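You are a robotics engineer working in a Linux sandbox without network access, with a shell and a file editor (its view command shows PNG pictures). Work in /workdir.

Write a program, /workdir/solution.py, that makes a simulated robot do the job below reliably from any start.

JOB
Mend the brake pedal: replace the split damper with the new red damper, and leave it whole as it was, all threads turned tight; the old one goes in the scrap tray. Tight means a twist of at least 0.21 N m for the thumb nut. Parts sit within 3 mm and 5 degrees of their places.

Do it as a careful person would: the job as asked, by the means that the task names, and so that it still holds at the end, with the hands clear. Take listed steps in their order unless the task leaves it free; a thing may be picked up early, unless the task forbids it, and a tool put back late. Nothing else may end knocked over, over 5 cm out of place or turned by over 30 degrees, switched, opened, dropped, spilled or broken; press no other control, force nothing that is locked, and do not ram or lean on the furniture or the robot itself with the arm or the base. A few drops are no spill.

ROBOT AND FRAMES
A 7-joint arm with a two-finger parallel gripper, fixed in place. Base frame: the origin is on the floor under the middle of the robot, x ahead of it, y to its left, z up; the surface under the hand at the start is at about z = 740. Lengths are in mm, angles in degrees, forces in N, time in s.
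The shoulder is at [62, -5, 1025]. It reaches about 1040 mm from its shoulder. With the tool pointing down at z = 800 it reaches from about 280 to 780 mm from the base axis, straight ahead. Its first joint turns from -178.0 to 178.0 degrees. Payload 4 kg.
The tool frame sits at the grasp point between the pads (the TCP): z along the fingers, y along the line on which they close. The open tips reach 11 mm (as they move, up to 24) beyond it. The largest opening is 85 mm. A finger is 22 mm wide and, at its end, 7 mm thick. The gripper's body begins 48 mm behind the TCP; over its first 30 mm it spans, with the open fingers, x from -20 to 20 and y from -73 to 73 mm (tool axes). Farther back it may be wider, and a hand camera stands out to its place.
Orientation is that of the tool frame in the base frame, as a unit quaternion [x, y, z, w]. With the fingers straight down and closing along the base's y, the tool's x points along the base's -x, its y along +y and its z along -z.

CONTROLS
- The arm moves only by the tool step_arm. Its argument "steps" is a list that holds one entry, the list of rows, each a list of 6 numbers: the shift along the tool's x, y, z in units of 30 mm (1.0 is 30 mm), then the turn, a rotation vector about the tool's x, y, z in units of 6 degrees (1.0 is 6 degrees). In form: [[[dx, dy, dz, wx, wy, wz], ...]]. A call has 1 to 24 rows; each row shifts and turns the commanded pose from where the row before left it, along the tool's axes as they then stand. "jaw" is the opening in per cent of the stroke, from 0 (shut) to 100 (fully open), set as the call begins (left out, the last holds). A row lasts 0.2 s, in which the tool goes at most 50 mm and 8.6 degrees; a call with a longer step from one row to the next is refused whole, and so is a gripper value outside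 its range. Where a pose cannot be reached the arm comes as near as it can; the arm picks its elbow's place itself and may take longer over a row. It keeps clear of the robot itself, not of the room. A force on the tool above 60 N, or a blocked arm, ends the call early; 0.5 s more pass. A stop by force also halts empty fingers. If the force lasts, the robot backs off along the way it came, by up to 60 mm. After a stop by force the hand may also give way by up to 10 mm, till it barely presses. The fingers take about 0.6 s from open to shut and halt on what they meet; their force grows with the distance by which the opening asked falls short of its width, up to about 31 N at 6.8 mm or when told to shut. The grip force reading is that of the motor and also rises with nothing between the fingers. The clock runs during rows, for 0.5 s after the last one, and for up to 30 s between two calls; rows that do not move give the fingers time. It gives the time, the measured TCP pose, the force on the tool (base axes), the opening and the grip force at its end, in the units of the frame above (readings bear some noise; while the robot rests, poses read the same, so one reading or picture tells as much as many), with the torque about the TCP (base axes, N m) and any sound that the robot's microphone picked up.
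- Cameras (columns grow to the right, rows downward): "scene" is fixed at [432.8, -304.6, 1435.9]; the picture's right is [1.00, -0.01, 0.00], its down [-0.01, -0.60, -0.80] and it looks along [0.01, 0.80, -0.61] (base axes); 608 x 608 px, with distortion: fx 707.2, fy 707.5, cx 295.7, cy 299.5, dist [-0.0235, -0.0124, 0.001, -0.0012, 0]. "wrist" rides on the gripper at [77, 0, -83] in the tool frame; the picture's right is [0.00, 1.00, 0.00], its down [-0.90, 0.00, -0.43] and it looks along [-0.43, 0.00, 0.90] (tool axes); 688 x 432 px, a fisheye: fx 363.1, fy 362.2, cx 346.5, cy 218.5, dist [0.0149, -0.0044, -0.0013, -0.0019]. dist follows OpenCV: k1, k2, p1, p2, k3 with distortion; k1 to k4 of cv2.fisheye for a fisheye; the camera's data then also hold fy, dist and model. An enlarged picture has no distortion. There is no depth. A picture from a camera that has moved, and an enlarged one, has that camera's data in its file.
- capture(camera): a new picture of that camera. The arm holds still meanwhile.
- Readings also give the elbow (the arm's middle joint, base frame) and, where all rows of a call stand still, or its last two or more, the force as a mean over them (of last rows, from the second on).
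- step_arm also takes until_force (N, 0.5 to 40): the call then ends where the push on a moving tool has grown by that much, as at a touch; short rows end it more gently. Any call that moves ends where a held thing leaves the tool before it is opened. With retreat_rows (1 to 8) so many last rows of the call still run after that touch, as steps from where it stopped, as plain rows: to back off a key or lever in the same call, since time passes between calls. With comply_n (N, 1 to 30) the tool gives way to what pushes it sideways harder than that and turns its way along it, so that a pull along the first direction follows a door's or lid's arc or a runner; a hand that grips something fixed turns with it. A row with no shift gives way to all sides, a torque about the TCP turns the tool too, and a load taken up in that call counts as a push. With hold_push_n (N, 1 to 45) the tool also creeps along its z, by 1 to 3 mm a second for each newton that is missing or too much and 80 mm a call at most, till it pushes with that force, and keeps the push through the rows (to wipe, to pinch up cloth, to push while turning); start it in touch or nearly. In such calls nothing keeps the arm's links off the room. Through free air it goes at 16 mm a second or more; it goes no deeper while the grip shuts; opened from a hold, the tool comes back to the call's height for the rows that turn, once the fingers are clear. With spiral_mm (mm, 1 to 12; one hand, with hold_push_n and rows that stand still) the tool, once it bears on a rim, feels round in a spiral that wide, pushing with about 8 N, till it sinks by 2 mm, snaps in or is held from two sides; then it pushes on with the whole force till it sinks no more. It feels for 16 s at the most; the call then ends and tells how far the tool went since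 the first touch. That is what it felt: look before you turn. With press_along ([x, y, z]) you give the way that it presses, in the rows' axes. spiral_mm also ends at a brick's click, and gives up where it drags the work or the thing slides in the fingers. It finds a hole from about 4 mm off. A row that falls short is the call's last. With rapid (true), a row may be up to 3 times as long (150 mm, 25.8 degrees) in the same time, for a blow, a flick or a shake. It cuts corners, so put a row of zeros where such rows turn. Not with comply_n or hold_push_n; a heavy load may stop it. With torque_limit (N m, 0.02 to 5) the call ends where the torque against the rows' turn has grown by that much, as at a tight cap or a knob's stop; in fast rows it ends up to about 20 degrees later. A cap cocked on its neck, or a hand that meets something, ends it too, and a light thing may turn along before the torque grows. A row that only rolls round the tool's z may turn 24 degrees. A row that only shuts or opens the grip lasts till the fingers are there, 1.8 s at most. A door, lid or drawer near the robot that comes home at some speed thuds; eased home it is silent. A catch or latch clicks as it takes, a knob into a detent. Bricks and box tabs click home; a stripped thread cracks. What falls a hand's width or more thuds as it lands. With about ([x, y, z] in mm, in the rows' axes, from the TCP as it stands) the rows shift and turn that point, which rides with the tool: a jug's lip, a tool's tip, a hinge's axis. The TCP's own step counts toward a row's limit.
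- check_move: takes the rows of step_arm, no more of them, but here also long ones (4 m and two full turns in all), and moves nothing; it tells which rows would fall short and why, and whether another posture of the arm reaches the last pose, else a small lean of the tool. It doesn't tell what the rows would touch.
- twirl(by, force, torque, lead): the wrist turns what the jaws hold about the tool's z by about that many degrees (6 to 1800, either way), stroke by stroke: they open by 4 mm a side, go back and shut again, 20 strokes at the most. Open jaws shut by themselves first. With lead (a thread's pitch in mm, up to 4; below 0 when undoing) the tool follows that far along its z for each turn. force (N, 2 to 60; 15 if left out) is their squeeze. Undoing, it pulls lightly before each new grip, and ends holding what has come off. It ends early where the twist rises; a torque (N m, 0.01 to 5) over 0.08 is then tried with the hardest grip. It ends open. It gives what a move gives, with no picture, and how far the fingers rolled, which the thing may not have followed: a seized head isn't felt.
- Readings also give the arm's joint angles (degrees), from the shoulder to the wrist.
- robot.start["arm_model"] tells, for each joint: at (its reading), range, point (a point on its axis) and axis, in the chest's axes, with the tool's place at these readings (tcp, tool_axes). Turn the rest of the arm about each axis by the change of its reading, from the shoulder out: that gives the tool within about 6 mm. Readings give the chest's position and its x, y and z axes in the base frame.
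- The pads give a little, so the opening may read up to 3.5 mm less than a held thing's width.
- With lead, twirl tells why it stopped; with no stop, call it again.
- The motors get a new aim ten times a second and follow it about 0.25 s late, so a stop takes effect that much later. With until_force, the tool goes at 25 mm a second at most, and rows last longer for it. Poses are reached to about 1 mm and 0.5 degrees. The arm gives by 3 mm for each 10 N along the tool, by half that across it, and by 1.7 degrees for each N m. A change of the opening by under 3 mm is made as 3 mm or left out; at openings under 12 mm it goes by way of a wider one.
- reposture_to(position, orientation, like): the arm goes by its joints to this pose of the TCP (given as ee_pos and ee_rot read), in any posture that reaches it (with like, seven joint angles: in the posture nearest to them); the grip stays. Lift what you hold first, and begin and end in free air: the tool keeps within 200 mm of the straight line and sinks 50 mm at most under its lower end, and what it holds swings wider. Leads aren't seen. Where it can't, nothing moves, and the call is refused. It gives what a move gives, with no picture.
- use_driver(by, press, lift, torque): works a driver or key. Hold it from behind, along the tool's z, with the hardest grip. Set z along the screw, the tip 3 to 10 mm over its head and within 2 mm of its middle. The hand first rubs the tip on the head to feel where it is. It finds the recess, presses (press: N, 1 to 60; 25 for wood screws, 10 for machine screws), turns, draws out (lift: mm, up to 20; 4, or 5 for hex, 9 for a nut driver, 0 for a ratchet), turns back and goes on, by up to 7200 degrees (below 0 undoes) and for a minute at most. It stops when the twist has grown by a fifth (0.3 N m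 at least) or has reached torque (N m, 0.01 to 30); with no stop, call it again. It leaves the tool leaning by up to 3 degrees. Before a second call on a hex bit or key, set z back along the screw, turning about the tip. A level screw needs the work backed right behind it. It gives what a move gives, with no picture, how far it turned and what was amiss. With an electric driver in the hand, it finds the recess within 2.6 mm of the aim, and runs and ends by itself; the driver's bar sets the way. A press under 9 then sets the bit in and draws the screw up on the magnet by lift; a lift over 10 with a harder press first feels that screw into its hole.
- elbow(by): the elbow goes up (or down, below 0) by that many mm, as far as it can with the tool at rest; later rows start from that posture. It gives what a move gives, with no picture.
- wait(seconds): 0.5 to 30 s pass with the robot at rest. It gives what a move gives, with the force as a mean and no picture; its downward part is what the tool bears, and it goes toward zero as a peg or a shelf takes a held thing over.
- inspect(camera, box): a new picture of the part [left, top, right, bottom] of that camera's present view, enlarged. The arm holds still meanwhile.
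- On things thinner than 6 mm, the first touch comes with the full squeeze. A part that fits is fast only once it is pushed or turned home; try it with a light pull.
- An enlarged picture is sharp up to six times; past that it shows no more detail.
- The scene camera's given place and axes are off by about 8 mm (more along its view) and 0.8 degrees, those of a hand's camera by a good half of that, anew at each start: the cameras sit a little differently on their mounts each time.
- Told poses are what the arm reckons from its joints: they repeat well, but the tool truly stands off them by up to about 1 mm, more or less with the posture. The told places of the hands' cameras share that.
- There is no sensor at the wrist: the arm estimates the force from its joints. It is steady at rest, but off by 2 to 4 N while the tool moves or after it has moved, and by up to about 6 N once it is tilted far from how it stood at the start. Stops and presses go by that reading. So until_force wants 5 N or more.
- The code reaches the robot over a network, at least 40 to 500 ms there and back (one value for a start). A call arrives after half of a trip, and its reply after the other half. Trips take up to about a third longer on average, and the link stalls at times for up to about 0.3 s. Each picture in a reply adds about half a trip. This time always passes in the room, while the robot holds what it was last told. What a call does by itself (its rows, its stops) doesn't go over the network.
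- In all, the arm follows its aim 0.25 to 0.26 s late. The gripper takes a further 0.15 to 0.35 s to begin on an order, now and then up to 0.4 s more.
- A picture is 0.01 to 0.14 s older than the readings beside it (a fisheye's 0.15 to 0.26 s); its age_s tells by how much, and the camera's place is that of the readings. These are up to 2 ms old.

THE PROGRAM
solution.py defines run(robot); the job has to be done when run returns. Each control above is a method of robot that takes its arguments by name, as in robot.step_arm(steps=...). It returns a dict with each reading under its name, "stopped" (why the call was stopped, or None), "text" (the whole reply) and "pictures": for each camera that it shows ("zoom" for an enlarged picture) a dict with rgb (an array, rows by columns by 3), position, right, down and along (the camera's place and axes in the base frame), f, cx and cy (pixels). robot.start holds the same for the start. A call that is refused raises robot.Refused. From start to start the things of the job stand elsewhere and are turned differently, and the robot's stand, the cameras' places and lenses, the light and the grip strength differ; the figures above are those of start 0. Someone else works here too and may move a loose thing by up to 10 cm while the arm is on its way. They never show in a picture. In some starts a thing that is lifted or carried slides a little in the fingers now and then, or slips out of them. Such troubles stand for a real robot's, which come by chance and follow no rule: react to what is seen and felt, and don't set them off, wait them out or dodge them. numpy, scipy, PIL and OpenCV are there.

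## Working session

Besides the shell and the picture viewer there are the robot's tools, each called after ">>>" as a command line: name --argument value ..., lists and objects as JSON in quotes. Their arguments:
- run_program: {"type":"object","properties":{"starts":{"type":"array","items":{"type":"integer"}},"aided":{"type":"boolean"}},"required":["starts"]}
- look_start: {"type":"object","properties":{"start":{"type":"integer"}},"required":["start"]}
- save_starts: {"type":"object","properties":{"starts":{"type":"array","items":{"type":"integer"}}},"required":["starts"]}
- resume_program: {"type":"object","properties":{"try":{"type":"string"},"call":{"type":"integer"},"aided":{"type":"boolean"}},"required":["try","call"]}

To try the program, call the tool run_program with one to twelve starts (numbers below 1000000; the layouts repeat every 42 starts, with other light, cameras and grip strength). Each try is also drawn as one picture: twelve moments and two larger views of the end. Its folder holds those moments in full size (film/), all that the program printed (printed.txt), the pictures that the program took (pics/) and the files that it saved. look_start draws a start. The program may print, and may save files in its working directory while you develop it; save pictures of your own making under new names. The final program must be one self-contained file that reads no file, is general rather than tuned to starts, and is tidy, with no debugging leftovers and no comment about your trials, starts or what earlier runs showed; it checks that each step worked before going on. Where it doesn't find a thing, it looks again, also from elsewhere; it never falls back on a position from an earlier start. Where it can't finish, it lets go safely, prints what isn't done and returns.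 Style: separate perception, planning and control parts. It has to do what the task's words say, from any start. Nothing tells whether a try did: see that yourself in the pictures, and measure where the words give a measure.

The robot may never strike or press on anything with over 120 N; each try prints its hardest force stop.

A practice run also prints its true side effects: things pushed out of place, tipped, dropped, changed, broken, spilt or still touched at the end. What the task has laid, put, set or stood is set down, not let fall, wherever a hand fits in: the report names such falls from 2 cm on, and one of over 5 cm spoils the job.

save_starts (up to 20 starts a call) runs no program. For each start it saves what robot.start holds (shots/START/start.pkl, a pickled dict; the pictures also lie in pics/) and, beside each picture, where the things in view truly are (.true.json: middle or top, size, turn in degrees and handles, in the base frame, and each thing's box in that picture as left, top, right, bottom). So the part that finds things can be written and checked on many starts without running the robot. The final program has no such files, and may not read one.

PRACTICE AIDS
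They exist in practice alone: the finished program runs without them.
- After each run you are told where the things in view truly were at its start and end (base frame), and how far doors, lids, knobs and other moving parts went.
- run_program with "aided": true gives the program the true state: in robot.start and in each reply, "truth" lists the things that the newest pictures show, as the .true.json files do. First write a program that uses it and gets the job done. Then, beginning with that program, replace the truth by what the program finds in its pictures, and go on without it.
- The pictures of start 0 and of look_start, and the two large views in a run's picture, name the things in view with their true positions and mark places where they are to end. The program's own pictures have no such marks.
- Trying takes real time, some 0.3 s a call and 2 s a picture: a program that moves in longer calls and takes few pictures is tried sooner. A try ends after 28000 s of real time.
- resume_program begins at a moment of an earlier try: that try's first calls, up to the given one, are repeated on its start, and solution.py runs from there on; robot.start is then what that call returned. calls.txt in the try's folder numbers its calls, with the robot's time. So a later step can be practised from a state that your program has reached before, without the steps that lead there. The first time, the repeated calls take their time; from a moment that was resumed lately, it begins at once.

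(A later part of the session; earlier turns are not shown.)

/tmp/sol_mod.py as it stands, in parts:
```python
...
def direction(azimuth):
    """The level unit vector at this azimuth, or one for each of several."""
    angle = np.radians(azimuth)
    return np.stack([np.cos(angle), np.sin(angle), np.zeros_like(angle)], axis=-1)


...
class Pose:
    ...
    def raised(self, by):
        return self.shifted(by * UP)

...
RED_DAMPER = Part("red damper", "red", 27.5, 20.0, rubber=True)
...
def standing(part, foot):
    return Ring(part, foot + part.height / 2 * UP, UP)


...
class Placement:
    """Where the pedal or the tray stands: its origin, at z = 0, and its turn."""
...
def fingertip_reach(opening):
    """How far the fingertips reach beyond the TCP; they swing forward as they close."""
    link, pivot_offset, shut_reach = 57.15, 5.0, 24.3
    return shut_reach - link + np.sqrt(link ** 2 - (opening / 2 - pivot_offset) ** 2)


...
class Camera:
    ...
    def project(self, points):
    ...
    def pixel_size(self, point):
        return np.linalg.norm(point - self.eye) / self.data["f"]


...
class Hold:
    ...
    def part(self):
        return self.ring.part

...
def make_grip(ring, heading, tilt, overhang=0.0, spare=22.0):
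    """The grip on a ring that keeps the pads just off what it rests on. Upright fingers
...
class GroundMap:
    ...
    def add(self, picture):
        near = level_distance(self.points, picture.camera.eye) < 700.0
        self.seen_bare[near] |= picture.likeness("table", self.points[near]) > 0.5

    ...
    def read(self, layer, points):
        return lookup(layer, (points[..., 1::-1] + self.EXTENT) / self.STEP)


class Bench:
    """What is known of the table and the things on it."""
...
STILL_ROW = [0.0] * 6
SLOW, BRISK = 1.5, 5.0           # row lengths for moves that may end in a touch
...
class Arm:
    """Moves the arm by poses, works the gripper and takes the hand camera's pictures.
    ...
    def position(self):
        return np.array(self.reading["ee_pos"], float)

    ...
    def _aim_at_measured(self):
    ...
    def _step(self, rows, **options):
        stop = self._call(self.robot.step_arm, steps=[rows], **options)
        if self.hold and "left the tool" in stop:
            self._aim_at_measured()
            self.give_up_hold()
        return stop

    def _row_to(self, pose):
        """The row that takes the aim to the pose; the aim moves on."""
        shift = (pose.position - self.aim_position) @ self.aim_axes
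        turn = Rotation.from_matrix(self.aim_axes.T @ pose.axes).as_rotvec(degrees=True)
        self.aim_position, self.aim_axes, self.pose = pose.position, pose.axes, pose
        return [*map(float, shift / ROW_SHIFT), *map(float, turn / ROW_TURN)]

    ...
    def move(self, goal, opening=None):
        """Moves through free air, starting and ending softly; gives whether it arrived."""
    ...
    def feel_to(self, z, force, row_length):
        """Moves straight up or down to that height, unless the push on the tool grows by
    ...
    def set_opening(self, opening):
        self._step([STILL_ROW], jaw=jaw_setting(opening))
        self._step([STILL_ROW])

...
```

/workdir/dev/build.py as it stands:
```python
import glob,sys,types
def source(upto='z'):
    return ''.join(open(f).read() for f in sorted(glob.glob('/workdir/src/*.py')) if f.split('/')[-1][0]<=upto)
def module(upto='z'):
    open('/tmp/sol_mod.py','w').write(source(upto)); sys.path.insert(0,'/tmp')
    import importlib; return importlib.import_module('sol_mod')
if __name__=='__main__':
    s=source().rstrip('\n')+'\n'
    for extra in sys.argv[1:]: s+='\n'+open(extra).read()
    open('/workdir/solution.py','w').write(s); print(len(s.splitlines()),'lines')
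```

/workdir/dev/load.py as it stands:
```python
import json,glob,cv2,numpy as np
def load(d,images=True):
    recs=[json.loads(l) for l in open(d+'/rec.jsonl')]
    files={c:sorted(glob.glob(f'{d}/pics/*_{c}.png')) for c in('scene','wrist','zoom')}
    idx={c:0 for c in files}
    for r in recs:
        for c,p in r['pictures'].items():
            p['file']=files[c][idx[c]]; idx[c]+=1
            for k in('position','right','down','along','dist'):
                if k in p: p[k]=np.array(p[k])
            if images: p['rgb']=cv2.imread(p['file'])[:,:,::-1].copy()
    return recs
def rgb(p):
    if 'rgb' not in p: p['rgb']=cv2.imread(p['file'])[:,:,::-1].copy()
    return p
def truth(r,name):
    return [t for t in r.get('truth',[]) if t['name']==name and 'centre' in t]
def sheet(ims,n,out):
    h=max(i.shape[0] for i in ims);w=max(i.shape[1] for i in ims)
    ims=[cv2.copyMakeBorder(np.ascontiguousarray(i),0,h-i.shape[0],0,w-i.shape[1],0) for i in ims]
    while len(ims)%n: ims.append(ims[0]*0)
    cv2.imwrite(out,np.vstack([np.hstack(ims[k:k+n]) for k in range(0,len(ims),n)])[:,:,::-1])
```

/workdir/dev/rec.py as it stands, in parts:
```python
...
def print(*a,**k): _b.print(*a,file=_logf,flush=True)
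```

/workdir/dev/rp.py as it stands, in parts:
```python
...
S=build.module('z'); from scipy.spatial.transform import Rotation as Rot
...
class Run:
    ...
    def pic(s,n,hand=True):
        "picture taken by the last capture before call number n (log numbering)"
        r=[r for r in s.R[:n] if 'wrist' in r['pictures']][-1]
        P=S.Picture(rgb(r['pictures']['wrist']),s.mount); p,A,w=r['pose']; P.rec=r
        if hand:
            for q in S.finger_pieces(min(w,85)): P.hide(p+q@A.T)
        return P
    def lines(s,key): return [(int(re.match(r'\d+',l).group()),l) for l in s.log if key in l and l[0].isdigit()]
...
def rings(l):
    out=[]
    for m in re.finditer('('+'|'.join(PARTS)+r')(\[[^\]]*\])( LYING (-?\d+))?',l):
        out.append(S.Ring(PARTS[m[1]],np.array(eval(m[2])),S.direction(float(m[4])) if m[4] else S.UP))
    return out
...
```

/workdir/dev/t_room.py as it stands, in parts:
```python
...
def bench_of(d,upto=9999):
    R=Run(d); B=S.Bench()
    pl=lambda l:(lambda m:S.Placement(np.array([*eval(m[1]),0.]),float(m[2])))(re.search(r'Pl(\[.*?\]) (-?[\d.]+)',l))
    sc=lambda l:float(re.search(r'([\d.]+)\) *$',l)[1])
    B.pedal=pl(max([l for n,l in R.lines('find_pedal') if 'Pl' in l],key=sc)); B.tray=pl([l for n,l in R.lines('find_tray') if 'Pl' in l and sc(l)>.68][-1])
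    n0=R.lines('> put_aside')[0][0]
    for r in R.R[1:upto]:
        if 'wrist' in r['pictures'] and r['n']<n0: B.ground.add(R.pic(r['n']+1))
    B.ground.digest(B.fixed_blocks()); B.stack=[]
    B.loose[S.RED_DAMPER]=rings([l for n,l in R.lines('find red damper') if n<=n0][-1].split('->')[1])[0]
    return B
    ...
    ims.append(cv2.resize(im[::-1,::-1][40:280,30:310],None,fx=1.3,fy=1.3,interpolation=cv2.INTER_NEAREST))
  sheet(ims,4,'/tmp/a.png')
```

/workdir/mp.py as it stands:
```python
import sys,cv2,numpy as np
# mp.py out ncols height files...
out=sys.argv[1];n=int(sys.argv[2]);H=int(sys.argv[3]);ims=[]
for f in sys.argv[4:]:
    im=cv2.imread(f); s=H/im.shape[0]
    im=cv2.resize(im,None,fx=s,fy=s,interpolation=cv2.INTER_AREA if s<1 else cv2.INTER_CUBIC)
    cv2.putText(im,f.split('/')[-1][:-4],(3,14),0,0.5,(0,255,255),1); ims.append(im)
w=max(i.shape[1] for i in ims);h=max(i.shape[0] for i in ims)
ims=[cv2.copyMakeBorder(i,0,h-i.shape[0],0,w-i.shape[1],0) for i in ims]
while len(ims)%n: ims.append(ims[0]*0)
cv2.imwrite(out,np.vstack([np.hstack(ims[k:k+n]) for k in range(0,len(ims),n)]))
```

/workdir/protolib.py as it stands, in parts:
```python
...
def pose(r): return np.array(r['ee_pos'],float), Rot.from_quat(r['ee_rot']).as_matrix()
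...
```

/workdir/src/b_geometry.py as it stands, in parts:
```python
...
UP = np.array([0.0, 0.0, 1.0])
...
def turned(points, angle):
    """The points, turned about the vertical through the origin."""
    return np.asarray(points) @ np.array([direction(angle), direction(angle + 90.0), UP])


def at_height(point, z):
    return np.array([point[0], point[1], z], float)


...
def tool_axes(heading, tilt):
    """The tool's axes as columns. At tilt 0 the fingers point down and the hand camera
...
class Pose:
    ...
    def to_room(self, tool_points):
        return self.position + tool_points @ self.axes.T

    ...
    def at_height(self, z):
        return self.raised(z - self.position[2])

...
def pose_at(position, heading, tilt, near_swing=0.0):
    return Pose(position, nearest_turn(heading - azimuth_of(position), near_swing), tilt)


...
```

>>> run_program --starts '[3,2,26,12]' --aided true

```text
start 3: the program ran to its end; ended at 826 s after 240 calls; force stops 0; side effects: none; picture: runs/033_start3/film.png
truly, at the start (base frame, mm): brake pedal middle [114.0, 702.0, 820.0], turned -16.0 degrees; red damper middle [337.0, 365.0, 750.0], turned -32.0 degrees; spacer middle [218.0, 672.0, 810.0], turned -16.0 degrees; yellow damper middle [218.0, 672.0, 825.0], turned -16.0 degrees; spacer middle [218.0, 672.0, 839.0], turned -16.0 degrees; coil spring middle [218.0, 672.0, 860.0], turned -16.0 degrees; brass collar middle [218.0, 672.0, 882.0], turned -16.0 degrees; thumb nut middle [218.0, 672.0, 895.0], turned -16.0 degrees; split damper middle [218.0, 672.0, 796.0], turned -16.0 degrees; scrap tray top [402.0, 305.0, 744.0], turned -115.0 degrees
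truly, at the end (base frame, mm): brake pedal middle [114.0, 702.0, 820.0], turned -16.0 degrees; red damper middle [337.0, 365.0, 750.0], turned -32.0 degrees; spacer middle [218.0, 672.0, 810.0], turned -16.0 degrees; yellow damper middle [218.0, 672.0, 825.0], turned -16.0 degrees; spacer middle [218.0, 672.0, 839.0], turned -16.0 degrees; coil spring middle [218.0, 672.0, 860.0], turned -16.0 degrees; brass collar middle [218.0, 672.0, 882.0], turned -16.0 degrees; thumb nut middle [218.0, 672.0, 895.0], turned -38.0 degrees; scrap tray top [402.0, 305.0, 744.0], turned -115.0 degrees; leaflet middle [562.0, 644.0, 873.0], turned -54.0 degrees; scrap tray middle [402.0, 305.0, 752.0], turned -115.0 degrees
Trying again: the thumb nut slid past its thread, as it does upside down.
Not done: the split damper is not in the scrap tray; the red damper is not on the rod.

start 2: the program ran to its end; ended at 873 s after 250 calls; force stops 0; side effects: none; picture: runs/033_start2/film.png
truly, at the start (base frame, mm): brake pedal middle [492.0, 203.0, 820.0], turned -122.0 degrees; red damper middle [306.0, -13.0, 750.0], turned -100.0 degrees; spacer middle [435.0, 111.0, 810.0], turned -122.0 degrees; yellow damper middle [435.0, 111.0, 825.0], turned -122.0 degrees; spacer middle [435.0, 111.0, 839.0], turned -122.0 degrees; coil spring middle [435.0, 111.0, 860.0], turned -122.0 degrees; brass collar middle [435.0, 111.0, 882.0], turned -122.0 degrees; thumb nut middle [435.0, 111.0, 895.0], turned -122.0 degrees; split damper middle [435.0, 111.0, 796.0], turned -122.0 degrees; scrap tray top [460.0, -116.0, 744.0], turned -132.0 degrees; leaflet middle [796.0, 93.0, 873.0], turned -81.0 degrees
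truly, at the end (base frame, mm): brake pedal middle [491.0, 203.0, 820.0], turned -122.0 degrees; red damper middle [306.0, -13.0, 750.0], turned -100.0 degrees; spacer middle [434.0, 111.0, 810.0], turned -122.0 degrees; yellow damper middle [434.0, 111.0, 825.0], turned -122.0 degrees; spacer middle [434.0, 111.0, 839.0], turned -122.0 degrees; coil spring middle [434.0, 111.0, 860.0], turned -122.0 degrees; brass collar middle [434.0, 111.0, 882.0], turned -122.0 degrees; thumb nut middle [434.0, 111.0, 895.0], turned -162.0 degrees; split damper middle [434.0, 111.0, 796.0], turned -122.0 degrees; scrap tray top [460.0, -116.0, 744.0], turned -132.0 degrees; scrap tray middle [460.0, -116.0, 752.0], turned -132.0 degrees; leaflet middle [796.0, 93.0, 873.0], turned -81.0 degrees
Trying again: the thumb nut slid past its thread, as it does upside down.
Trying again: the fingers did not close on the thumb nut.
Not done: the split damper is not in the scrap tray; the red damper is not on the rod.

start 26: the program ran to its end; ended at 789 s after 231 calls; force stops 0; side effects: none; picture: runs/033_start26/film.png
truly, at the start (base frame, mm): brake pedal middle [56.0, 550.0, 820.0], turned -33.0 degrees; red damper middle [238.0, 359.0, 750.0], turned -50.0 degrees; spacer middle [147.0, 491.0, 810.0], turned -33.0 degrees; yellow damper middle [147.0, 491.0, 825.0], turned -33.0 degrees; spacer middle [147.0, 491.0, 839.0], turned -33.0 degrees; coil spring middle [147.0, 491.0, 860.0], turned -33.0 degrees; brass collar middle [147.0, 491.0, 882.0], turned -33.0 degrees; thumb nut middle [147.0, 491.0, 895.0], turned -33.0 degrees; split damper middle [147.0, 491.0, 796.0], turned -33.0 degrees; scrap tray top [326.0, 392.0, 744.0], turned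 -27.0 degrees; scrap tray middle [326.0, 392.0, 752.0], turned -27.0 degrees
truly, at the end (base frame, mm): brake pedal middle [56.0, 549.0, 820.0], turned -33.0 degrees; red damper middle [238.0, 359.0, 750.0], turned -50.0 degrees; spacer middle [147.0, 491.0, 810.0], turned -33.0 degrees; yellow damper middle [147.0, 491.0, 825.0], turned -33.0 degrees; spacer middle [147.0, 491.0, 839.0], turned -33.0 degrees; coil spring middle [147.0, 491.0, 860.0], turned -33.0 degrees; brass collar middle [147.0, 491.0, 882.0], turned -33.0 degrees; thumb nut middle [147.0, 491.0, 895.0], turned -89.0 degrees; split damper middle [147.0, 491.0, 796.0], turned -33.0 degrees; scrap tray top [326.0, 392.0, 744.0], turned -27.0 degrees; scrap tray middle [326.0, 392.0, 752.0], turned -27.0 degrees; leaflet middle [476.0, 688.0, 873.0], turned -57.0 degrees
Trying again: the thumb nut slid past its thread, as it does upside down.
Not done: the split damper is not in the scrap tray; the red damper is not on the rod.

start 12: the program ran to its end; ended at 876 s after 271 calls; force stops 0; side effects: none; picture: runs/033_start12/film.png
truly, at the start (base frame, mm): brake pedal middle [315.0, 542.0, 820.0], turned -3.0 degrees; red damper middle [345.0, 372.0, 750.0], turned -46.0 degrees; spacer middle [423.0, 536.0, 810.0], turned -3.0 degrees; yellow damper middle [423.0, 536.0, 825.0], turned -3.0 degrees; spacer middle [423.0, 536.0, 839.0], turned -3.0 degrees; coil spring middle [423.0, 536.0, 860.0], turned -3.0 degrees; brass collar middle [423.0, 536.0, 882.0], turned -3.0 degrees; thumb nut middle [423.0, 536.0, 895.0], turned -3.0 degrees; split damper middle [423.0, 536.0, 796.0], turned -3.0 degrees; scrap tray top [506.0, 274.0, 744.0], turned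 -50.0 degrees
truly, at the end (base frame, mm): brake pedal middle [316.0, 542.0, 820.0], turned -3.0 degrees; red damper middle [345.0, 372.0, 750.0], turned -46.0 degrees; spacer middle [423.0, 536.0, 810.0], turned -3.0 degrees; yellow damper middle [423.0, 536.0, 825.0], turned -3.0 degrees; spacer middle [423.0, 536.0, 839.0], turned -3.0 degrees; coil spring middle [423.0, 536.0, 860.0], turned -3.0 degrees; brass collar middle [423.0, 536.0, 882.0], turned -3.0 degrees; thumb nut middle [424.0, 536.0, 895.0], turned 18.0 degrees; split damper middle [423.0, 536.0, 796.0], turned -3.0 degrees; scrap tray top [506.0, 274.0, 744.0], turned -50.0 degrees; scrap tray middle [506.0, 274.0, 752.0], turned -50.0 degrees; leaflet middle [621.0, 789.0, 873.0], turned -43.0 degrees
Trying again: the thumb nut slipped out of the fingers.
Trying again: the thumb nut slid past its thread, as it does upside down.
Not done: the split damper is not in the scrap tray; the red damper is not on the rod.
```

```bash
cd /workdir; python - <<'E'
import sys; sys.path.insert(0,'dev')
from rp import *
rows=[];seen={}
for f in sorted(glob.glob('runs/0[23]*/log.txt')):
    d=f.split('/')[1]
    if 'LYING' not in open(f).read(): continue
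    try: R=Run(d)
    except Exception as e: continue
    for n,l in R.lines('find '):
        rs=[r for r in rings(l.split('->')[-1]) if not r.upright]
        try: sc=float(re.search(r'([\d.]+)\) *$',l)[1])
        except: continue
        if rs and sc>.6 and rs[0].part is not S.NUT and seen.get(rs[0].part.name,set())|{d}!=seen.get(rs[0].part.name) and len(seen.get(rs[0].part.name,()))<2:
            P=R.pic(n); 
            if P.camera.pixel_size(rs[0].centre)>.9: continue
            seen.setdefault(rs[0].part.name,set()).add(d)
            im=P.camera.data['rgb']; u,v=P.camera.project(rs[0].centre); sz=int(52/P.camera.pixel_size(rs[0].centre))
            c=cv2.resize(cv2.getRectSubPix(im,(sz,sz),(float(u),float(v))),(200,200),interpolation=cv2.INTER_CUBIC)
            cv2.putText(c,rs[0].part.name,(2,12),0,.45,(255,255,0),1); rows.append(c)
R=Run('031_start34')
for n,l in R.lines('misfit'):
    if 'collar' in l or 'spring' in l:
        P=R.pic(n); im=P.camera.data['rgb']; p=np.array([328,550,870.]); u,v=P.camera.project(p); sz=int(60/P.camera.pixel_size(p))
        rows.append(cv2.resize(cv2.getRectSubPix(im,(sz,sz),(float(u),float(v))),(200,200),interpolation=cv2.INTER_CUBIC))
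while len(rows)%6: rows.append(rows[0]*0)
cv2.imwrite('/tmp/a.png',cv2.cvtColor(np.vstack([np.hstack(rows[i:i+6]) for i in range(0,len(rows),6)]),cv2.COLOR_RGB2BGR))
E
```

```text
(no output)
```

View /tmp/a.png

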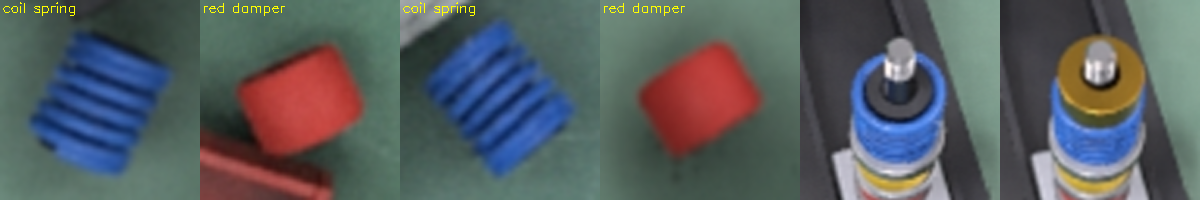

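>>> save_starts --starts '[47,89,131]'

```text
shots/47: start.pkl, pics/000_scene.true.json, pics/000_wrist.true.json
shots/89: start.pkl, pics/000_scene.true.json, pics/000_wrist.true.json
shots/131: start.pkl, pics/000_scene.true.json, pics/000_wrist.true.json
```

```bash
cd /workdir && ls runs | tr '\n' ' '; ls dev; for s in 5 47 89 131; do python - <<E
import json,glob
for f in sorted(glob.glob('/workdir/shots/$s/pics/*scene.true.json')+glob.glob('/workdir/shots/$s/*scene.true.json')):
    t=json.load(open(f)); t=t if isinstance(t,list) else t.get('things',t)
    print($s,[x for x in t if 'red' in str(x.get('name',''))or 'pedal' in str(x.get('name',''))])
E
done
```

```text
004_start8 005_start8 006_start8 007_start8 008_start8 009_start8 010_start8 011_start8 012_start11 012_start7 013_start0 013_start10 013_start13 013_start15 013_start20 013_start25 013_start3 013_start30 013_start37 013_start38 013_start5 013_start9 014_start5 015_start0 015_start10 015_start13 015_start15 015_start20 015_start25 015_start3 015_start30 015_start37 015_start38 015_start9 016_start9 017_start9 018_start0 019_start13 019_start20 019_start25 019_start5 020_start5 021_start5 022_start5 023_start5 024_start11 024_start13 024_start15 024_start3 024_start30 024_start31 024_start37 024_start38 025_start30 026_start16 026_start19 026_start30 027_start30 027_start38 028_start10 028_start16 028_start17 028_start2 028_start24 028_start25 028_start29 028_start4 029_start16 029_start25 030_start1 030_start12 030_start14 030_start18 030_start19 030_start21 030_start22 030_start4 030_start6 030_start7 030_start8 030_start9 031_start12 031_start23 031_start26 031_start27 031_start28 031_start32 031_start33 031_start34 031_start35 031_start36 031_start39 031_start40 032_start0 032_start1 032_start2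 032_start3 032_start40 032_start41 033_start12 033_start2 033_start26 033_start3 build.py
collect.py
creep.py
drop.py
ed.py
good_018.py
good_027_final.py
good_029_final.py
layouts.py
lg.sh
load.py
nut.py
rec.py
rectify.py
rp.py
show.py
slips.py
slips2.py
t_calib.py
t_lat.py
t_mc.py
t_plan.py
t_ring.py
t_room.py
t_tip.py
tr.py
wrap.py
x_post.py
x_stuck.py
x_tol.py
5 [{'name': 'brake pedal', 'centre': [155.0, 489.0, 820.0], 'size': [336.0, 90.0, 161.0], 'yaw': -60.0, 'tilt': 0, 'foot_top_z': [740.0, 901.0], 'box': [164, 302, 372, 491]}, {'name': 'red damper', 'centre': [205.0, 350.0, 760.0], 'size': [28.0, 27.0, 20.0], 'yaw': -61.0, 'tilt': 2, 'foot_top_z': [749.0, 771.0], 'box': [345, 359, 364, 381]}]
47 [{'name': 'brake pedal', 'centre': [155.0, 489.0, 820.0], 'size': [336.0, 90.0, 161.0], 'yaw': -60.0, 'tilt': 0, 'foot_top_z': [740.0, 901.0], 'box': [243, 179, 326, 380]}, {'name': 'red damper', 'centre': [205.0, 350.0, 760.0], 'size': [28.0, 27.0, 20.0], 'yaw': -61.0, 'tilt': 2, 'foot_top_z': [749.0, 771.0], 'box': [248, 345, 266, 366]}]
89 [{'name': 'brake pedal', 'centre': [155.0, 489.0, 820.0], 'size': [336.0, 90.0, 161.0], 'yaw': -60.0, 'tilt': 0, 'foot_top_z': [740.0, 901.0], 'box': [158, 320, 358, 505]}, {'name': 'red damper', 'centre': [205.0, 350.0, 760.0], 'size': [28.0, 27.0, 20.0], 'yaw': -61.0, 'tilt': 2, 'foot_top_z': [749.0, 771.0], 'box': [333, 379, 350, 400]}]
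131 [{'name': 'brake pedal', 'centre': [155.0, 489.0, 820.0], 'size': [336.0, 90.0, 161.0], 'yaw': -60.0, 'tilt': 0, 'foot_top_z': [740.0, 901.0], 'box': [141, 318, 360, 486]}, {'name': 'red damper', 'centre': [205.0, 350.0, 760.0], 'size': [28.0, 27.0, 20.0], 'yaw': -61.0, 'tilt': 2, 'foot_top_z': [749.0, 771.0], 'box': [333, 375, 350, 395]}]
```

```bash
cd /workdir && cat dev/x_stuck.py; for r in 020 021 022 023; do echo "== $r"; ls runs/${r}_start5/pics | grep png | tr '\n' ' '; echo; tail -22 runs/${r}_start5/log.txt 2>/dev/null | cut -c1-150; done
```

```text
def run(robot):
    b=Bench(); arm=Arm(robot,b)
    def show(tag):
        t=robot.capture(camera='wrist'); r=arm.reading
        T={t['name']:t for t in t.get('truth',[]) if 'centre' in t}
        p,d=T['brake pedal'],T['red damper']
        rel=turned(np.array(d['centre'])-p['centre'],-p['yaw'])
        print(tag,r['gripper_width'],r['grasp_force'],np.round(r['ft_force']),(r['stopped'] or '')[:30],'ped',p['centre'],p['tilt'],p['yaw'],'rel',np.round(rel),d['tilt'])
    ped=Placement(np.array([209.,396,0]),-60)
    arm.move(arm.pose.raised(45))
    g=pose_placing(np.array([-11,0,fingertip_reach(56)]),ped.to_room([40,-6,751.5]),120,40)
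    arm.move(g.raised(45),80); show('above')
    print(arm.feel_to(g.position[2],7,BRISK)); show('down')
    for w in (66,62,58,54,0):
        arm.move(g.shifted(turned([0,(68-max(w,56))/2,0],-60)),w); arm.set_opening(w); show('w%d'%w)
    arm.set_opening(80); show('open')
    arm.move(arm.pose.raised(60)); show('up')
== 020
203_wrist.png 205_wrist.png 207_wrist.png 209_wrist.png 211_wrist.png 213_wrist.png 215_wrist.png 217_wrist.png 
== 021
203_wrist.png 205_wrist.png 207_wrist.png 209_wrist.png 211_wrist.png 213_wrist.png 215_wrist.png 217_wrist.png 219_wrist.png 221_wrist.png 223_wrist.png 225_wrist.png 
== 022
203_wrist.png 206_wrist.png 208_wrist.png 210_wrist.png 212_wrist.png 214_wrist.png 216_wrist.png 
== 023
203_wrist.png 205_wrist.png 209_wrist.png 213_wrist.png 217_wrist.png 221_wrist.png 225_wrist.png 229_wrist.png 231_wrist.png 
```

```bash
cd /workdir && for r in 020 021 022 023; do echo "== $r"; cut -c1-140 runs/${r}_start5/printed.txt | head -14; done; python mp.py /tmp/a.png 3 300 runs/020_start5/pics/203_wrist.png runs/020_start5/pics/207_wrist.png runs/021_start5/pics/215_wrist.png runs/022_start5/pics/210_wrist.png runs/023_start5/pics/205_wrist.png runs/023_start5/pics/229_wrist.png
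```

```text
== 020
start [209.9, 341.1, 776.5] 49.6 0.0 [-1.3, 2.7, 0.9]  {'brake pedal': ([155.0, 489.0, 820.0], 0, -60.0), 'red damper': ([205.0, 350.0, 759.
grip [209.4, 340.7, 776.5] 27.2 36.0 [-1.9, 0.3, 1.2]  {'brake pedal': ([155.0, 489.0, 820.0], 0, -60.0), 'red damper': ([205.0, 350.0, 759.
up1 [209.7, 340.9, 776.9] 27.2 35.2 [-0.6, 1.5, -8.7]  {'brake pedal': ([155.0, 489.0, 821.0], 0, -60.0), 'red damper': ([206.0, 350.0, 760.
up2 [209.4, 341.3, 780.6] 27.2 35.5 [-0.5, 0.7, -10.2]  {'brake pedal': ([154.0, 490.0, 822.0], 1, -60.0), 'red damper': ([206.0, 350.0, 763
up3 [210.0, 341.8, 784.2] 27.2 36.1 [-1.3, 2.4, -10.6]  {'brake pedal': ([154.0, 491.0, 823.0], 2, -60.0), 'red damper': ([206.0, 351.0, 767
up4 [209.9, 342.0, 787.2] 27.2 35.2 [-1.0, 2.9, -9.9]  {'brake pedal': ([154.0, 492.0, 824.0], 2, -60.0), 'red damper': ([206.0, 351.0, 770.
up5 [209.1, 342.1, 790.0] 27.2 35.1 [-1.2, 5.4, -9.8]  {'brake pedal': ([154.0, 493.0, 825.0], 3, -60.0), 'red damper': ([205.0, 351.0, 773.
up6 [209.0, 342.4, 792.7] 27.2 35.6 [-1.1, 5.8, -10.1]  {'brake pedal': ([153.0, 494.0, 826.0], 4, -60.0), 'red damper': ([205.0, 352.0, 776
up7 [207.7, 341.6, 795.8] 26.7 34.4 [-3.7, 2.8, -9.6]  {'brake pedal': ([151.0, 494.0, 827.0], 4, -60.0), 'red damper': ([203.0, 351.0, 778.
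up8 [209.2, 341.8, 799.2] 26.7 34.5 [-3.1, 2.7, -8.9]  {'brake pedal': ([152.0, 496.0, 828.0], 5, -60.0), 'red damper': ([204.0, 352.0, 781.
== 021
grip 27.2 [-1.8, 0.4, 1.3] [-0.44, 0.0, 0.21]  [([155, 489, 820], 0, -60), ([205, 350, 759], 1, -61)]
turn-10 27.6 [-4.9, 1.8, 0.1] [-0.24, -0.4, 0.63]  [([155, 489, 820], 0, -60), ([205, 350, 759], 1, -62)]
turn-20 27.6 [-7.1, -0.2, -0.1] [-0.25, -0.32, 0.59]  [([155, 489, 820], 0, -60), ([205, 350, 759], 1, -62)]
turn-35 28.0 [-6.3, -0.2, 0.3] [-0.3, -0.26, 0.52]  [([155, 489, 820], 0, -60), ([205, 350, 759], 1, -62)]
turn-15 28.0 [-8.0, -1.5, 0.1] [-0.24, -0.27, 0.59]  [([155, 489, 820], 0, -60), ([205, 350, 759], 1, -62)]
turn0 27.2 [-6.0, 3.0, 0.4] [-0.28, -0.06, -0.04]  [([156, 489, 820], 0, -59), ([209, 351, 759], 1, -59)]
up 27.2 [-3.3, 7.2, -10.5] [-0.36, 0.02, 0.07]  [([156, 489, 821], 0, -59), ([209, 351, 761], 1, -60)]
tilt-10 26.7 [-4.4, 5.8, -9.6] [-0.16, 0.09, 0.31]  [([155, 489, 822], 1, -60), ([206, 349, 763], 4, -61)]
tilt-20 26.7 [-3.1, 5.7, -10.1] [-0.3, 0.12, 0.66]  [([156, 488, 821], 1, -60), ([206, 348, 763], 6, -62)]
tilt0 27.2 [-3.1, 5.1, -9.3] [-0.41, -0.28, 0.17]  [([158, 488, 821], 1, -59), ([209, 348, 762], 4, -61)]
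tilt10 27.2 [-1.3, -3.8, -9.6] [-0.49, -0.19, 0.33]  [([159, 488, 822], 1, -59), ([210, 348, 763], 3, -61)]
down 27.2 [1.8, -2.7, -2.3] [-0.5, 0.07, 0.44]  [([157, 487, 820], 0, -59), ([209, 348, 761], 4, -62)]
== 022
grip 27.2 [-2.  0.  1.]  ped [155.0, 489.0, 820.0] 0 -60.0 rel [145. -26. -61.] 1
roll0 27.2 [-1.  1. -9.]  ped [152.0, 488.0, 823.0] 2 -60.0 rel [147. -22. -60.] 4
roll1 27.6 [ 1.  2. -8.]  ped [155.0, 489.0, 820.0] 0 -60.0 rel [145. -25. -60.] 3
roll2 27.2 [-0.  2.  1.]  ped [156.0, 489.0, 820.0] 0 -59.0 rel [145. -27. -60.] 3
roll3 27.2 [-3.  1.  1.]  ped [156.0, 489.0, 820.0] 0 -59.0 rel [145. -27. -60.] 3
roll4 27.2 [-5. -2.  3.]  ped [156.0, 489.0, 820.0] 0 -59.0 rel [145. -27. -60.] 3
roll5 27.6 [-2.  2.  1.]  ped [156.0, 489.0, 820.0] 0 -59.0 rel [146. -26. -60.] 3
== 023
above 79.7 0.1 [-1.  2.  1.]  ped [155.0, 489.0, 820.0] 0 -60.0 rel [145. -26. -61.] 1
False
down 79.7 0.1 [-1.  3.  0.]  ped [155.0, 489.0, 820.0] 0 -60.0 rel [145. -26. -61.] 1
w66 67.2 6.3 [-3.  1.  1.]  ped [155.0, 489.0, 820.0] 0 -60.0 rel [145. -26. -61.] 1
w62 67.2 17.8 [-6. -3.  4.]  ped [155.0, 489.0, 820.0] 0 -60.0 rel [145. -26. -61.] 1
w58 67.6 35.3 [-4.  7.  0.]  ped [158.0, 488.0, 820.0] 0 -57.0 rel [144. -28. -61.] 1
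w54 68.0 35.7 [-0.  7. -1.]  ped [158.0, 482.0, 820.0] 0 -55.0 rel [143. -27. -61.] 1
w0 68.0 35.3 [ 3. 10. -1.]  ped [158.0, 478.0, 820.0] 0 -54.0 rel [143. -27. -61.] 1
open 80.4 0.0 [-1.  3.  0.]  ped [159.0, 477.0, 820.0] 0 -54.0 rel [145. -26. -60.] 3
up 80.4 0.1 [ 0.  2. -1.]  ped [159.0, 477.0, 820.0] 0 -54.0 rel [147. -26. -60.] 5
```

View /tmp/a.png

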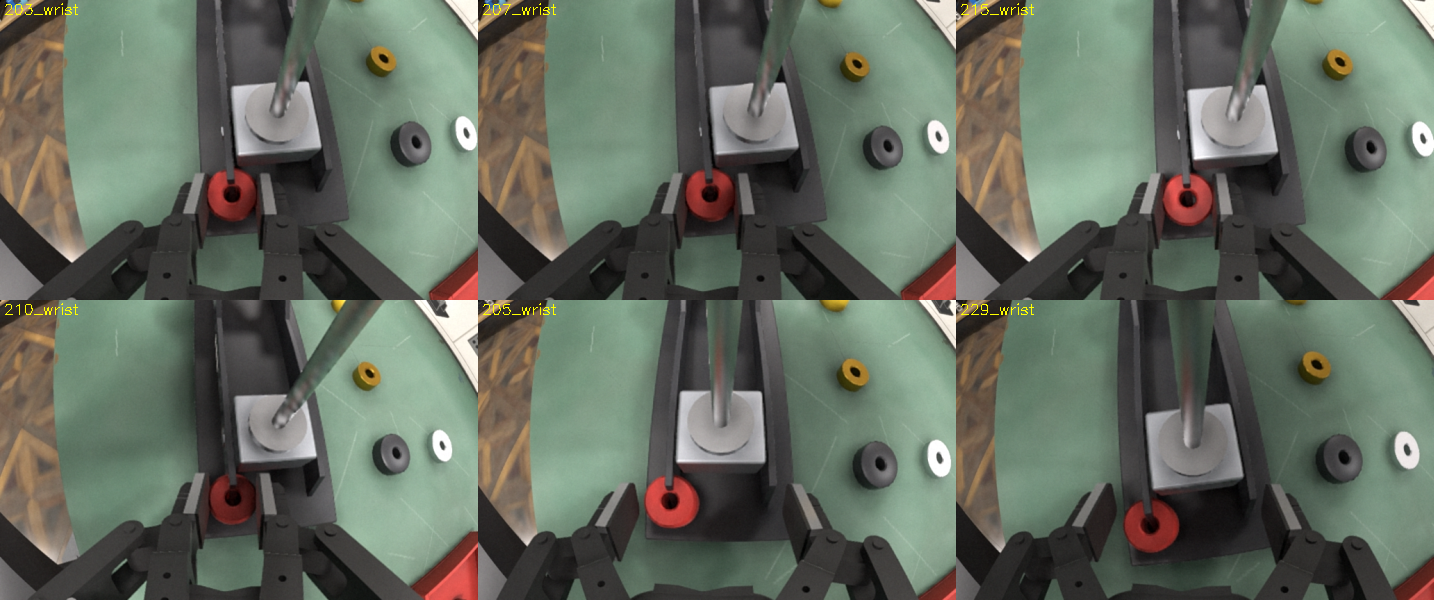

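```bash
cd /workdir && head -3 runs/023_start5/calls.txt; grep -n "" runs/023_start5/calls.txt | sed -n 198,206p | cut -c1-120; grep -n "def tool_axes" -A10 src/b_geometry.py; cat > dev/x_stuck2.py <<'E'
def run(robot):
    b=Bench(); arm=Arm(robot,b)
    def show(tag):
        t=robot.capture(camera='wrist'); r=arm.reading
        T={t['name']:t for t in t.get('truth',[]) if 'centre' in t}
        p,d=T['brake pedal'],T['red damper']
        rel=turned(np.array(d['centre'])-p['centre'],-p['yaw'])
        print(tag,r['gripper_width'],r['grasp_force'],np.round(r['ft_force']),(r['stopped'] or '')[:30],'ped',p['centre'],p['tilt'],p['yaw'],'rel',np.round(rel),d['tilt'])
    class Raw:
        def __init__(s,p,A): s.position,s.axes=p,A
    def go(p,A,n=6,**o):
        p0,A0=arm.aim_position,arm.aim_axes; rv=Rotation.from_matrix(A0.T@A).as_rotvec(); keep=arm.pose
        rows=[arm._row_to(Raw(p0+(p-p0)*k/n,A0@Rotation.from_rotvec(rv*k/n).as_matrix())) for k in range(1,n+1)]
        arm.pose=keep; return arm._step(rows,**o)
    ped=Placement(np.array([209.,396,0]),-60)
    arm.move(arm.pose.at_height(950))
    A=tool_axes(30,0)@Rotation.from_rotvec([11,0,0],degrees=True).as_matrix()
    P=ped.to_room([42,-40.5,747.5])-fingertip_reach(36)*A[:,2]
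    arm.move(pose_at(at_height(P+turned([25,-15,0],-60),950),30,0),48)
    go(P+40*UP+turned([8,-5,0],-60),A,12); go(P+30*UP,A,3); show('above')
    print(go(P,A,15,until_force=7)); show('down')
    for k in range(3):
        arm.set_opening(0); show('shut'); 
        for a in (4,-4,0):
            go(P,A@Rotation.from_rotvec([0,a,0],degrees=True).as_matrix(),2)
        show('rocked'); arm.set_opening(44)
    go(P+60*UP,A,6); show('up')
E
python dev/build.py dev/x_stuck2.py
```

```text
1 1.4 s step_arm
2 5.8 s reposture_to
3 7.3 s step_arm
198:198 584.5 s step_arm
199:199 584.9 s capture
200:200 586.6 s step_arm
201:201 587.7 s step_arm
202:202 587.9 s capture
203:203 589.9 s step_arm
204:204 590.1 s capture
57:def tool_axes(heading, tilt):
58-    """The tool's axes as columns. At tilt 0 the fingers point down and the hand camera
59-    stands out toward the heading; the tilt swings the fingertips toward the heading."""
60-    ahead, angle = direction(heading), np.radians(tilt)
61-    x = ahead * np.cos(angle) + UP * np.sin(angle)
62-    z = ahead * np.sin(angle) - UP * np.cos(angle)
63-    return np.column_stack([x, np.cross(z, x), z])
64-
65-
66-@dataclass(frozen=True, eq=False)
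67-class Pose:
1955 lines
```

>>> resume_program --try "019_start5" --call 201 --aided true

```text
start 5: the program ran to its end; ended at 660 s after 36 calls; force stops 0; side effects: none; picture: runs/035_start5/film.png
truly, at the start (base frame, mm): brake pedal middle [155.0, 489.0, 820.0], turned -60.0 degrees; red damper middle [205.0, 350.0, 760.0], turned -61.0 degrees; spacer middle [209.0, 396.0, 810.0], turned -60.0 degrees; yellow damper middle [209.0, 396.0, 825.0], turned -60.0 degrees; spacer middle [209.0, 396.0, 839.0], turned -60.0 degrees; coil spring middle [209.0, 396.0, 860.0], turned -60.0 degrees; brass collar middle [209.0, 396.0, 882.0], turned -60.0 degrees; thumb nut middle [209.0, 396.0, 895.0], turned -60.0 degrees; split damper middle [209.0, 396.0, 796.0], turned -60.0 degrees; scrap tray top [460.0, 332.0, 744.0], turned -45.0 degrees
truly, at the end (base frame, mm): brake pedal middle [156.0, 497.0, 820.0], turned -59.0 degrees; red damper middle [212.0, 356.0, 759.0], turned -58.0 degrees; spacer middle [349.0, 276.0, 744.0], turned -83.0 degrees; yellow damper middle [229.0, 576.0, 750.0], turned -67.0 degrees; spacer middle [370.0, 476.0, 744.0], turned -83.0 degrees; coil spring middle [270.0, 295.0, 756.0], turned -66.0 degrees; brass collar middle [270.0, 496.0, 746.0], turned -73.0 degrees; thumb nut middle [310.0, 436.0, 747.0], turned -84.0 degrees; split damper middle [459.0, 332.0, 754.0], turned -69.0 degrees; scrap tray top [460.0, 332.0, 744.0], turned -45.0 degrees; scrap tray middle [460.0, 332.0, 752.0], turned -45.0 degrees
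above 48.4 0.1 [-1.  2.  1.]  ped [155.0, 488.0, 820.0] 0 -60.0 rel [146. -25. -60.] 1

down 48.4 0.0 [-0.  1.  0.]  ped [155.0, 488.0, 820.0] 0 -60.0 rel [146. -25. -60.] 1
shut 34.0 35.4 [-0. -5.  2.]  ped [155.0, 488.0, 820.0] 0 -60.0 rel [149. -25. -61.] 1
rocked 0.0 26.1 [-0.  1.  3.] stopped in row 2: the held thi ped [156.0, 496.0, 820.0] 0 -59.0 rel [149. -25. -61.] 1
shut 0.0 28.9 [-2.  2.  1.]  ped [156.0, 497.0, 820.0] 0 -59.0 rel [149. -25. -61.] 1
rocked 0.0 28.6 [-1.  3.  1.]  ped [156.0, 497.0, 820.0] 0 -59.0 rel [150. -25. -61.] 1
shut 0.0 27.4 [-1.  1.  2.]  ped [156.0, 497.0, 820.0] 0 -59.0 rel [150. -25. -61.] 2
rocked 0.0 27.7 [-2.  1.  1.]  ped [156.0, 497.0, 820.0] 0 -59.0 rel [150. -25. -61.] 2
up 43.5 0.0 [ 0.  2. -1.]  ped [156.0, 497.0, 820.0] 0 -59.0 rel [150. -25. -61.] 2
```

```bash
cd /workdir && python - <<'E'
s=open('dev/x_stuck2.py').read()
s=s.replace("d['tilt'])\n","d['tilt']); return Placement(np.array(p['centre'])*[1,1,0]+108*direction(p['yaw']),p['yaw']),rel[0]-108\n")
s=s[:s.index("    for k in range(3):")]+"""    for k in range(6):
        arm.set_opening(0); show('shut'); arm._step([STILL_ROW]*10); ped,x=show('held')
        arm.set_opening(arm.opening+7 if arm.opening>20 else 44); ped,x=show('open')
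        A=tool_axes(ped.turn+90,0)@Rotation.from_rotvec([11,0,0],degrees=True).as_matrix()
        P=ped.to_room([(x-13.3+60)/2,-40.5,748])-fingertip_reach(32)*A[:,2]
        go(P,A,2)
    go(P+60*UP,A,6); show('up')
"""
open('dev/x_stuck2.py','w').write(s)
E
python dev/build.py dev/x_stuck2.py
```

```text
1956 lines
```

>>> resume_program --try "019_start5" --call 201 --aided true

```text
start 5: the program ran to its end; ended at 696 s after 63 calls; force stops 0; side effects: none; picture: runs/036_start5/film.png
truly, at the start (base frame, mm): brake pedal middle [155.0, 489.0, 820.0], turned -60.0 degrees; red damper middle [205.0, 350.0, 760.0], turned -61.0 degrees; spacer middle [209.0, 396.0, 810.0], turned -60.0 degrees; yellow damper middle [209.0, 396.0, 825.0], turned -60.0 degrees; spacer middle [209.0, 396.0, 839.0], turned -60.0 degrees; coil spring middle [209.0, 396.0, 860.0], turned -60.0 degrees; brass collar middle [209.0, 396.0, 882.0], turned -60.0 degrees; thumb nut middle [209.0, 396.0, 895.0], turned -60.0 degrees; split damper middle [209.0, 396.0, 796.0], turned -60.0 degrees; scrap tray top [460.0, 332.0, 744.0], turned -45.0 degrees
truly, at the end (base frame, mm): brake pedal middle [165.0, 494.0, 820.0], turned -53.0 degrees; red damper middle [234.0, 359.0, 760.0], turned -53.0 degrees; spacer middle [349.0, 276.0, 744.0], turned -83.0 degrees; yellow damper middle [229.0, 576.0, 750.0], turned -67.0 degrees; spacer middle [370.0, 476.0, 744.0], turned -83.0 degrees; coil spring middle [270.0, 295.0, 756.0], turned -66.0 degrees; brass collar middle [270.0, 496.0, 746.0], turned -73.0 degrees; thumb nut middle [310.0, 436.0, 747.0], turned -84.0 degrees; split damper middle [459.0, 332.0, 754.0], turned -69.0 degrees; scrap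 tray top [460.0, 332.0, 744.0], turned -45.0 degrees; scrap tray middle [460.0, 332.0, 752.0], turned -45.0 degrees; leaflet middle [444.0, 720.0, 873.0], turned -37.0 degrees
above 48.4 0.1 [-0.  2.  1.]  ped [155.0, 488.0, 820.0] 0 -60.0 rel [146. -25. -60.] 1

down 48.4 0.0 [-0.  1.  0.]  ped [155.0, 488.0, 820.0] 0 -60.0 rel [146. -25. -60.] 1
shut 34.0 36.2 [-1. -3. -0.]  ped [155.0, 488.0, 820.0] 0 -60.0 rel [149. -25. -61.] 1
held 31.6 35.0 [-1. -9.  1.]  ped [156.0, 488.0, 820.0] 0 -60.0 rel [149. -25. -61.] 2
open 38.8 0.0 [-1.  2.  2.]  ped [155.0, 491.0, 820.0] 0 -60.0 rel [149. -25. -61.] 2
shut 0.0 28.7 [-1.  2.  1.]  ped [156.0, 496.0, 820.0] 0 -59.0 rel [150. -26. -61.] 2
held 0.0 29.0 [-1.  2.  0.]  ped [156.0, 496.0, 820.0] 0 -59.0 rel [150. -26. -61.] 2
open 43.5 0.1 [-1.  1.  0.]  ped [156.0, 496.0, 820.0] 0 -59.0 rel [149. -25. -61.] 2
shut 0.0 26.0 [-1.  1.  1.]  ped [159.0, 496.0, 820.0] 0 -57.0 rel [150. -27. -60.] 2
held 0.0 25.7 [-1.  1.  1.]  ped [159.0, 496.0, 820.0] 0 -57.0 rel [150. -27. -60.] 2
open 44.0 0.1 [-1.  1.  1.]  ped [159.0, 496.0, 820.0] 0 -57.0 rel [150. -27. -60.] 2
shut 0.0 28.5 [-2.  2.  1.]  ped [161.0, 494.0, 820.0] 0 -55.0 rel [150. -27. -60.] 3
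held 0.0 28.0 [-2.  2.  1.]  ped [161.0, 494.0, 820.0] 0 -55.0 rel [150. -27. -60.] 3
open 43.5 0.1 [-1.  1.  1.]  ped [161.0, 494.0, 820.0] 0 -55.0 rel [150. -27. -60.] 3
shut 0.0 28.7 [-2.  2.  0.]  ped [163.0, 494.0, 820.0] 0 -54.0 rel [149. -26. -60.] 3
held 0.0 28.8 [-2.  3.  0.]  ped [163.0, 494.0, 820.0] 0 -54.0 rel [149. -26. -60.] 3
open 44.0 0.1 [-2.  3.  1.]  ped [163.0, 494.0, 820.0] 0 -54.0 rel [150. -25. -60.] 3
shut 0.0 27.0 [-1.  2.  2.]  ped [164.0, 494.0, 820.0] 0 -53.0 rel [150. -25. -60.] 3
held 0.0 26.6 [-1.  2.  2.]  ped [164.0, 494.0, 820.0] 0 -53.0 rel [150. -25. -60.] 3
open 43.5 0.1 [0. 1. 0.]  ped [165.0, 494.0, 820.0] 0 -53.0 rel [149. -26. -60.] 3
up 43.5 0.0 [-2.  3. -0.]  ped [165.0, 494.0, 820.0] 0 -53.0 rel [149. -26. -60.] 3
```

```bash
cd /workdir && python - <<'E'
s=open('dev/x_stuck2.py').read()
s=s[:s.index("    A=tool_axes(30,0)")]+"""    def plan(ped,x,th=18.0):
        u,v=direction(th),direction(th+90); a=np.array([x-13.3,-29.0,748.0]); w=(60-a[0])/u[0]
        A=tool_axes(ped.turn+90+th,0)@Rotation.from_rotvec([11,0,0],degrees=True).as_matrix()
        return ped.to_room(a+w/2*u-11*v)-fingertip_reach(w)*A[:,2],A,w
    P,A,w=plan(ped,37.5)
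    arm.move(pose_at(at_height(P+turned([25,-15,0],-60),950),40,0),48)
    go(P+40*UP+turned([8,-5,0],-60),A,12); go(P+30*UP,A,3); show('above')
    print(go(P,A,15,until_force=7)); show('down')
    for k in range(4):
        arm.set_opening(0); show('shut'); arm._step([STILL_ROW]*20); ped,x=show('held')
        arm.set_opening(46); ped,x=show('open')
        P,A,w=plan(ped,x,24.0); go(P,A,2)
    go(P+60*UP,A,6); show('up')
"""
open('dev/x_stuck2.py','w').write(s)
E
python dev/build.py dev/x_stuck2.py
```

```text
1957 lines
```

>>> resume_program --try "019_start5" --call 201 --aided true

```text
start 5: the program ran to its end; ended at 684 s after 45 calls; force stops 0; side effects: none; picture: runs/037_start5/film.png
truly, at the start (base frame, mm): brake pedal middle [155.0, 489.0, 820.0], turned -60.0 degrees; red damper middle [205.0, 350.0, 760.0], turned -61.0 degrees; spacer middle [209.0, 396.0, 810.0], turned -60.0 degrees; yellow damper middle [209.0, 396.0, 825.0], turned -60.0 degrees; spacer middle [209.0, 396.0, 839.0], turned -60.0 degrees; coil spring middle [209.0, 396.0, 860.0], turned -60.0 degrees; brass collar middle [209.0, 396.0, 882.0], turned -60.0 degrees; thumb nut middle [209.0, 396.0, 895.0], turned -60.0 degrees; split damper middle [209.0, 396.0, 796.0], turned -60.0 degrees; scrap tray top [460.0, 332.0, 744.0], turned -45.0 degrees
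truly, at the end (base frame, mm): brake pedal middle [166.0, 504.0, 820.0], turned -47.0 degrees; red damper middle [250.0, 376.0, 760.0], turned -46.0 degrees; spacer middle [349.0, 276.0, 744.0], turned -83.0 degrees; yellow damper middle [229.0, 576.0, 750.0], turned -67.0 degrees; spacer middle [370.0, 476.0, 744.0], turned -83.0 degrees; coil spring middle [270.0, 295.0, 756.0], turned -66.0 degrees; brass collar middle [270.0, 496.0, 746.0], turned -73.0 degrees; thumb nut middle [311.0, 438.0, 747.0], turned -83.0 degrees; split damper middle [459.0, 332.0, 754.0], turned -69.0 degrees; scrap tray top [460.0, 332.0, 744.0], turned -45.0 degrees; scrap tray middle [460.0, 332.0, 752.0], turned -45.0 degrees; leaflet middle [444.0, 720.0, 873.0], turned -37.0 degrees
above 48.4 0.1 [-0.  0.  2.]  ped [155.0, 488.0, 820.0] 0 -60.0 rel [146. -25. -60.] 1

down 48.4 0.0 [-0.  0.  1.]  ped [155.0, 488.0, 820.0] 0 -60.0 rel [146. -25. -60.] 1
shut 36.8 36.0 [-3.  2.  3.] stopped in row 1: the held thi ped [155.0, 487.0, 820.0] 0 -59.0 rel [148. -26. -61.] 1
held 33.2 35.6 [-4. -4.  5.]  ped [156.0, 487.0, 820.0] 0 -59.0 rel [149. -25. -61.] 1
open 46.1 0.0 [-2.  0.  1.]  ped [157.0, 491.0, 820.0] 0 -58.0 rel [149. -25. -61.] 1
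shut 0.0 28.5 [-1. -9.  8.]  ped [159.0, 494.0, 820.0] 0 -55.0 rel [150. -25. -61.] 2
held 0.0 29.2 [-3. -3.  7.]  ped [160.0, 495.0, 820.0] 0 -55.0 rel [150. -25. -61.] 2
open 45.6 0.0 [-0.  2.  0.]  ped [160.0, 495.0, 820.0] 0 -54.0 rel [150. -27. -61.] 2
shut 0.0 28.0 [ -0. -10.  10.]  ped [163.0, 498.0, 820.0] 0 -51.0 rel [150. -26. -61.] 2
held 0.0 28.6 [-3. -2.  4.]  ped [163.0, 499.0, 820.0] 0 -50.0 rel [150. -27. -60.] 2
open 46.3 0.0 [0. 2. 1.]  ped [163.0, 499.0, 820.0] 0 -50.0 rel [150. -27. -60.] 3
shut 0.0 25.8 [ 0. -7.  9.]  ped [166.0, 503.0, 820.0] 0 -47.0 rel [150. -27. -60.] 3
held 0.0 25.9 [-1. -4.  7.]  ped [166.0, 504.0, 820.0] 0 -47.0 rel [151. -26. -60.] 3
open 46.1 0.1 [0. 1. 1.]  ped [166.0, 504.0, 820.0] 0 -47.0 rel [151. -26. -60.] 3
up 46.3 0.0 [-1.  2. -1.]  ped [166.0, 504.0, 820.0] 0 -47.0 rel [151. -26. -60.] 3
```

```bash
cd /workdir && python - <<'E'
s=open('dev/x_stuck2.py').read()
s=s[:s.index("    for k in range(4):")]+"""    arm.set_opening(0); arm._step([STILL_ROW]*3); arm.set_opening(48); ped,x=show('open')
    go(P+60*UP+turned([8,-5,0],-60),A,6); arm._aim_at_measured(); arm.move(arm.pose.at_height(950))
    ring=standing(RED_DAMPER,ped.to_room([x,-25.5,749]))
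    g=make_grip(ring,ped.turn+180,40.0)
    arm.move(g.pose.at_height(950),42); arm.move(g.pose.raised(25)); print(arm.feel_to(g.pose.position[2],7,BRISK)); arm.set_opening(0); show('grip')
    P,A=arm.aim_position,arm.aim_axes; c=ped.to_room([31,-26,759])
    def about(rv,sh=(0,0,0),n=3):
        R=Rotation.from_rotvec(turned(np.array(rv,float),ped.turn),degrees=True).as_matrix(); go(c+R@(P-c)+turned(np.array(sh,float),ped.turn),R@A,n)
    for k in range(2):
        for a in (15,-15,0): about([0,0,a],[2,0,3])
        show('twist')
        for a in (12,-12,0): about([a,0,0],[2,0,4])
        show('roll')
        about([0,15,0],[3,0,4]); show('pitch'); about([0,0,0],[0,0,4])
    about([0,0,0],[0,0,12]); show('lift'); about([0,0,0]); arm.set_opening(45); show('end')
"""
open('dev/x_stuck2.py','w').write(s)
E
python dev/build.py dev/x_stuck2.py
```

```text
1967 lines
```

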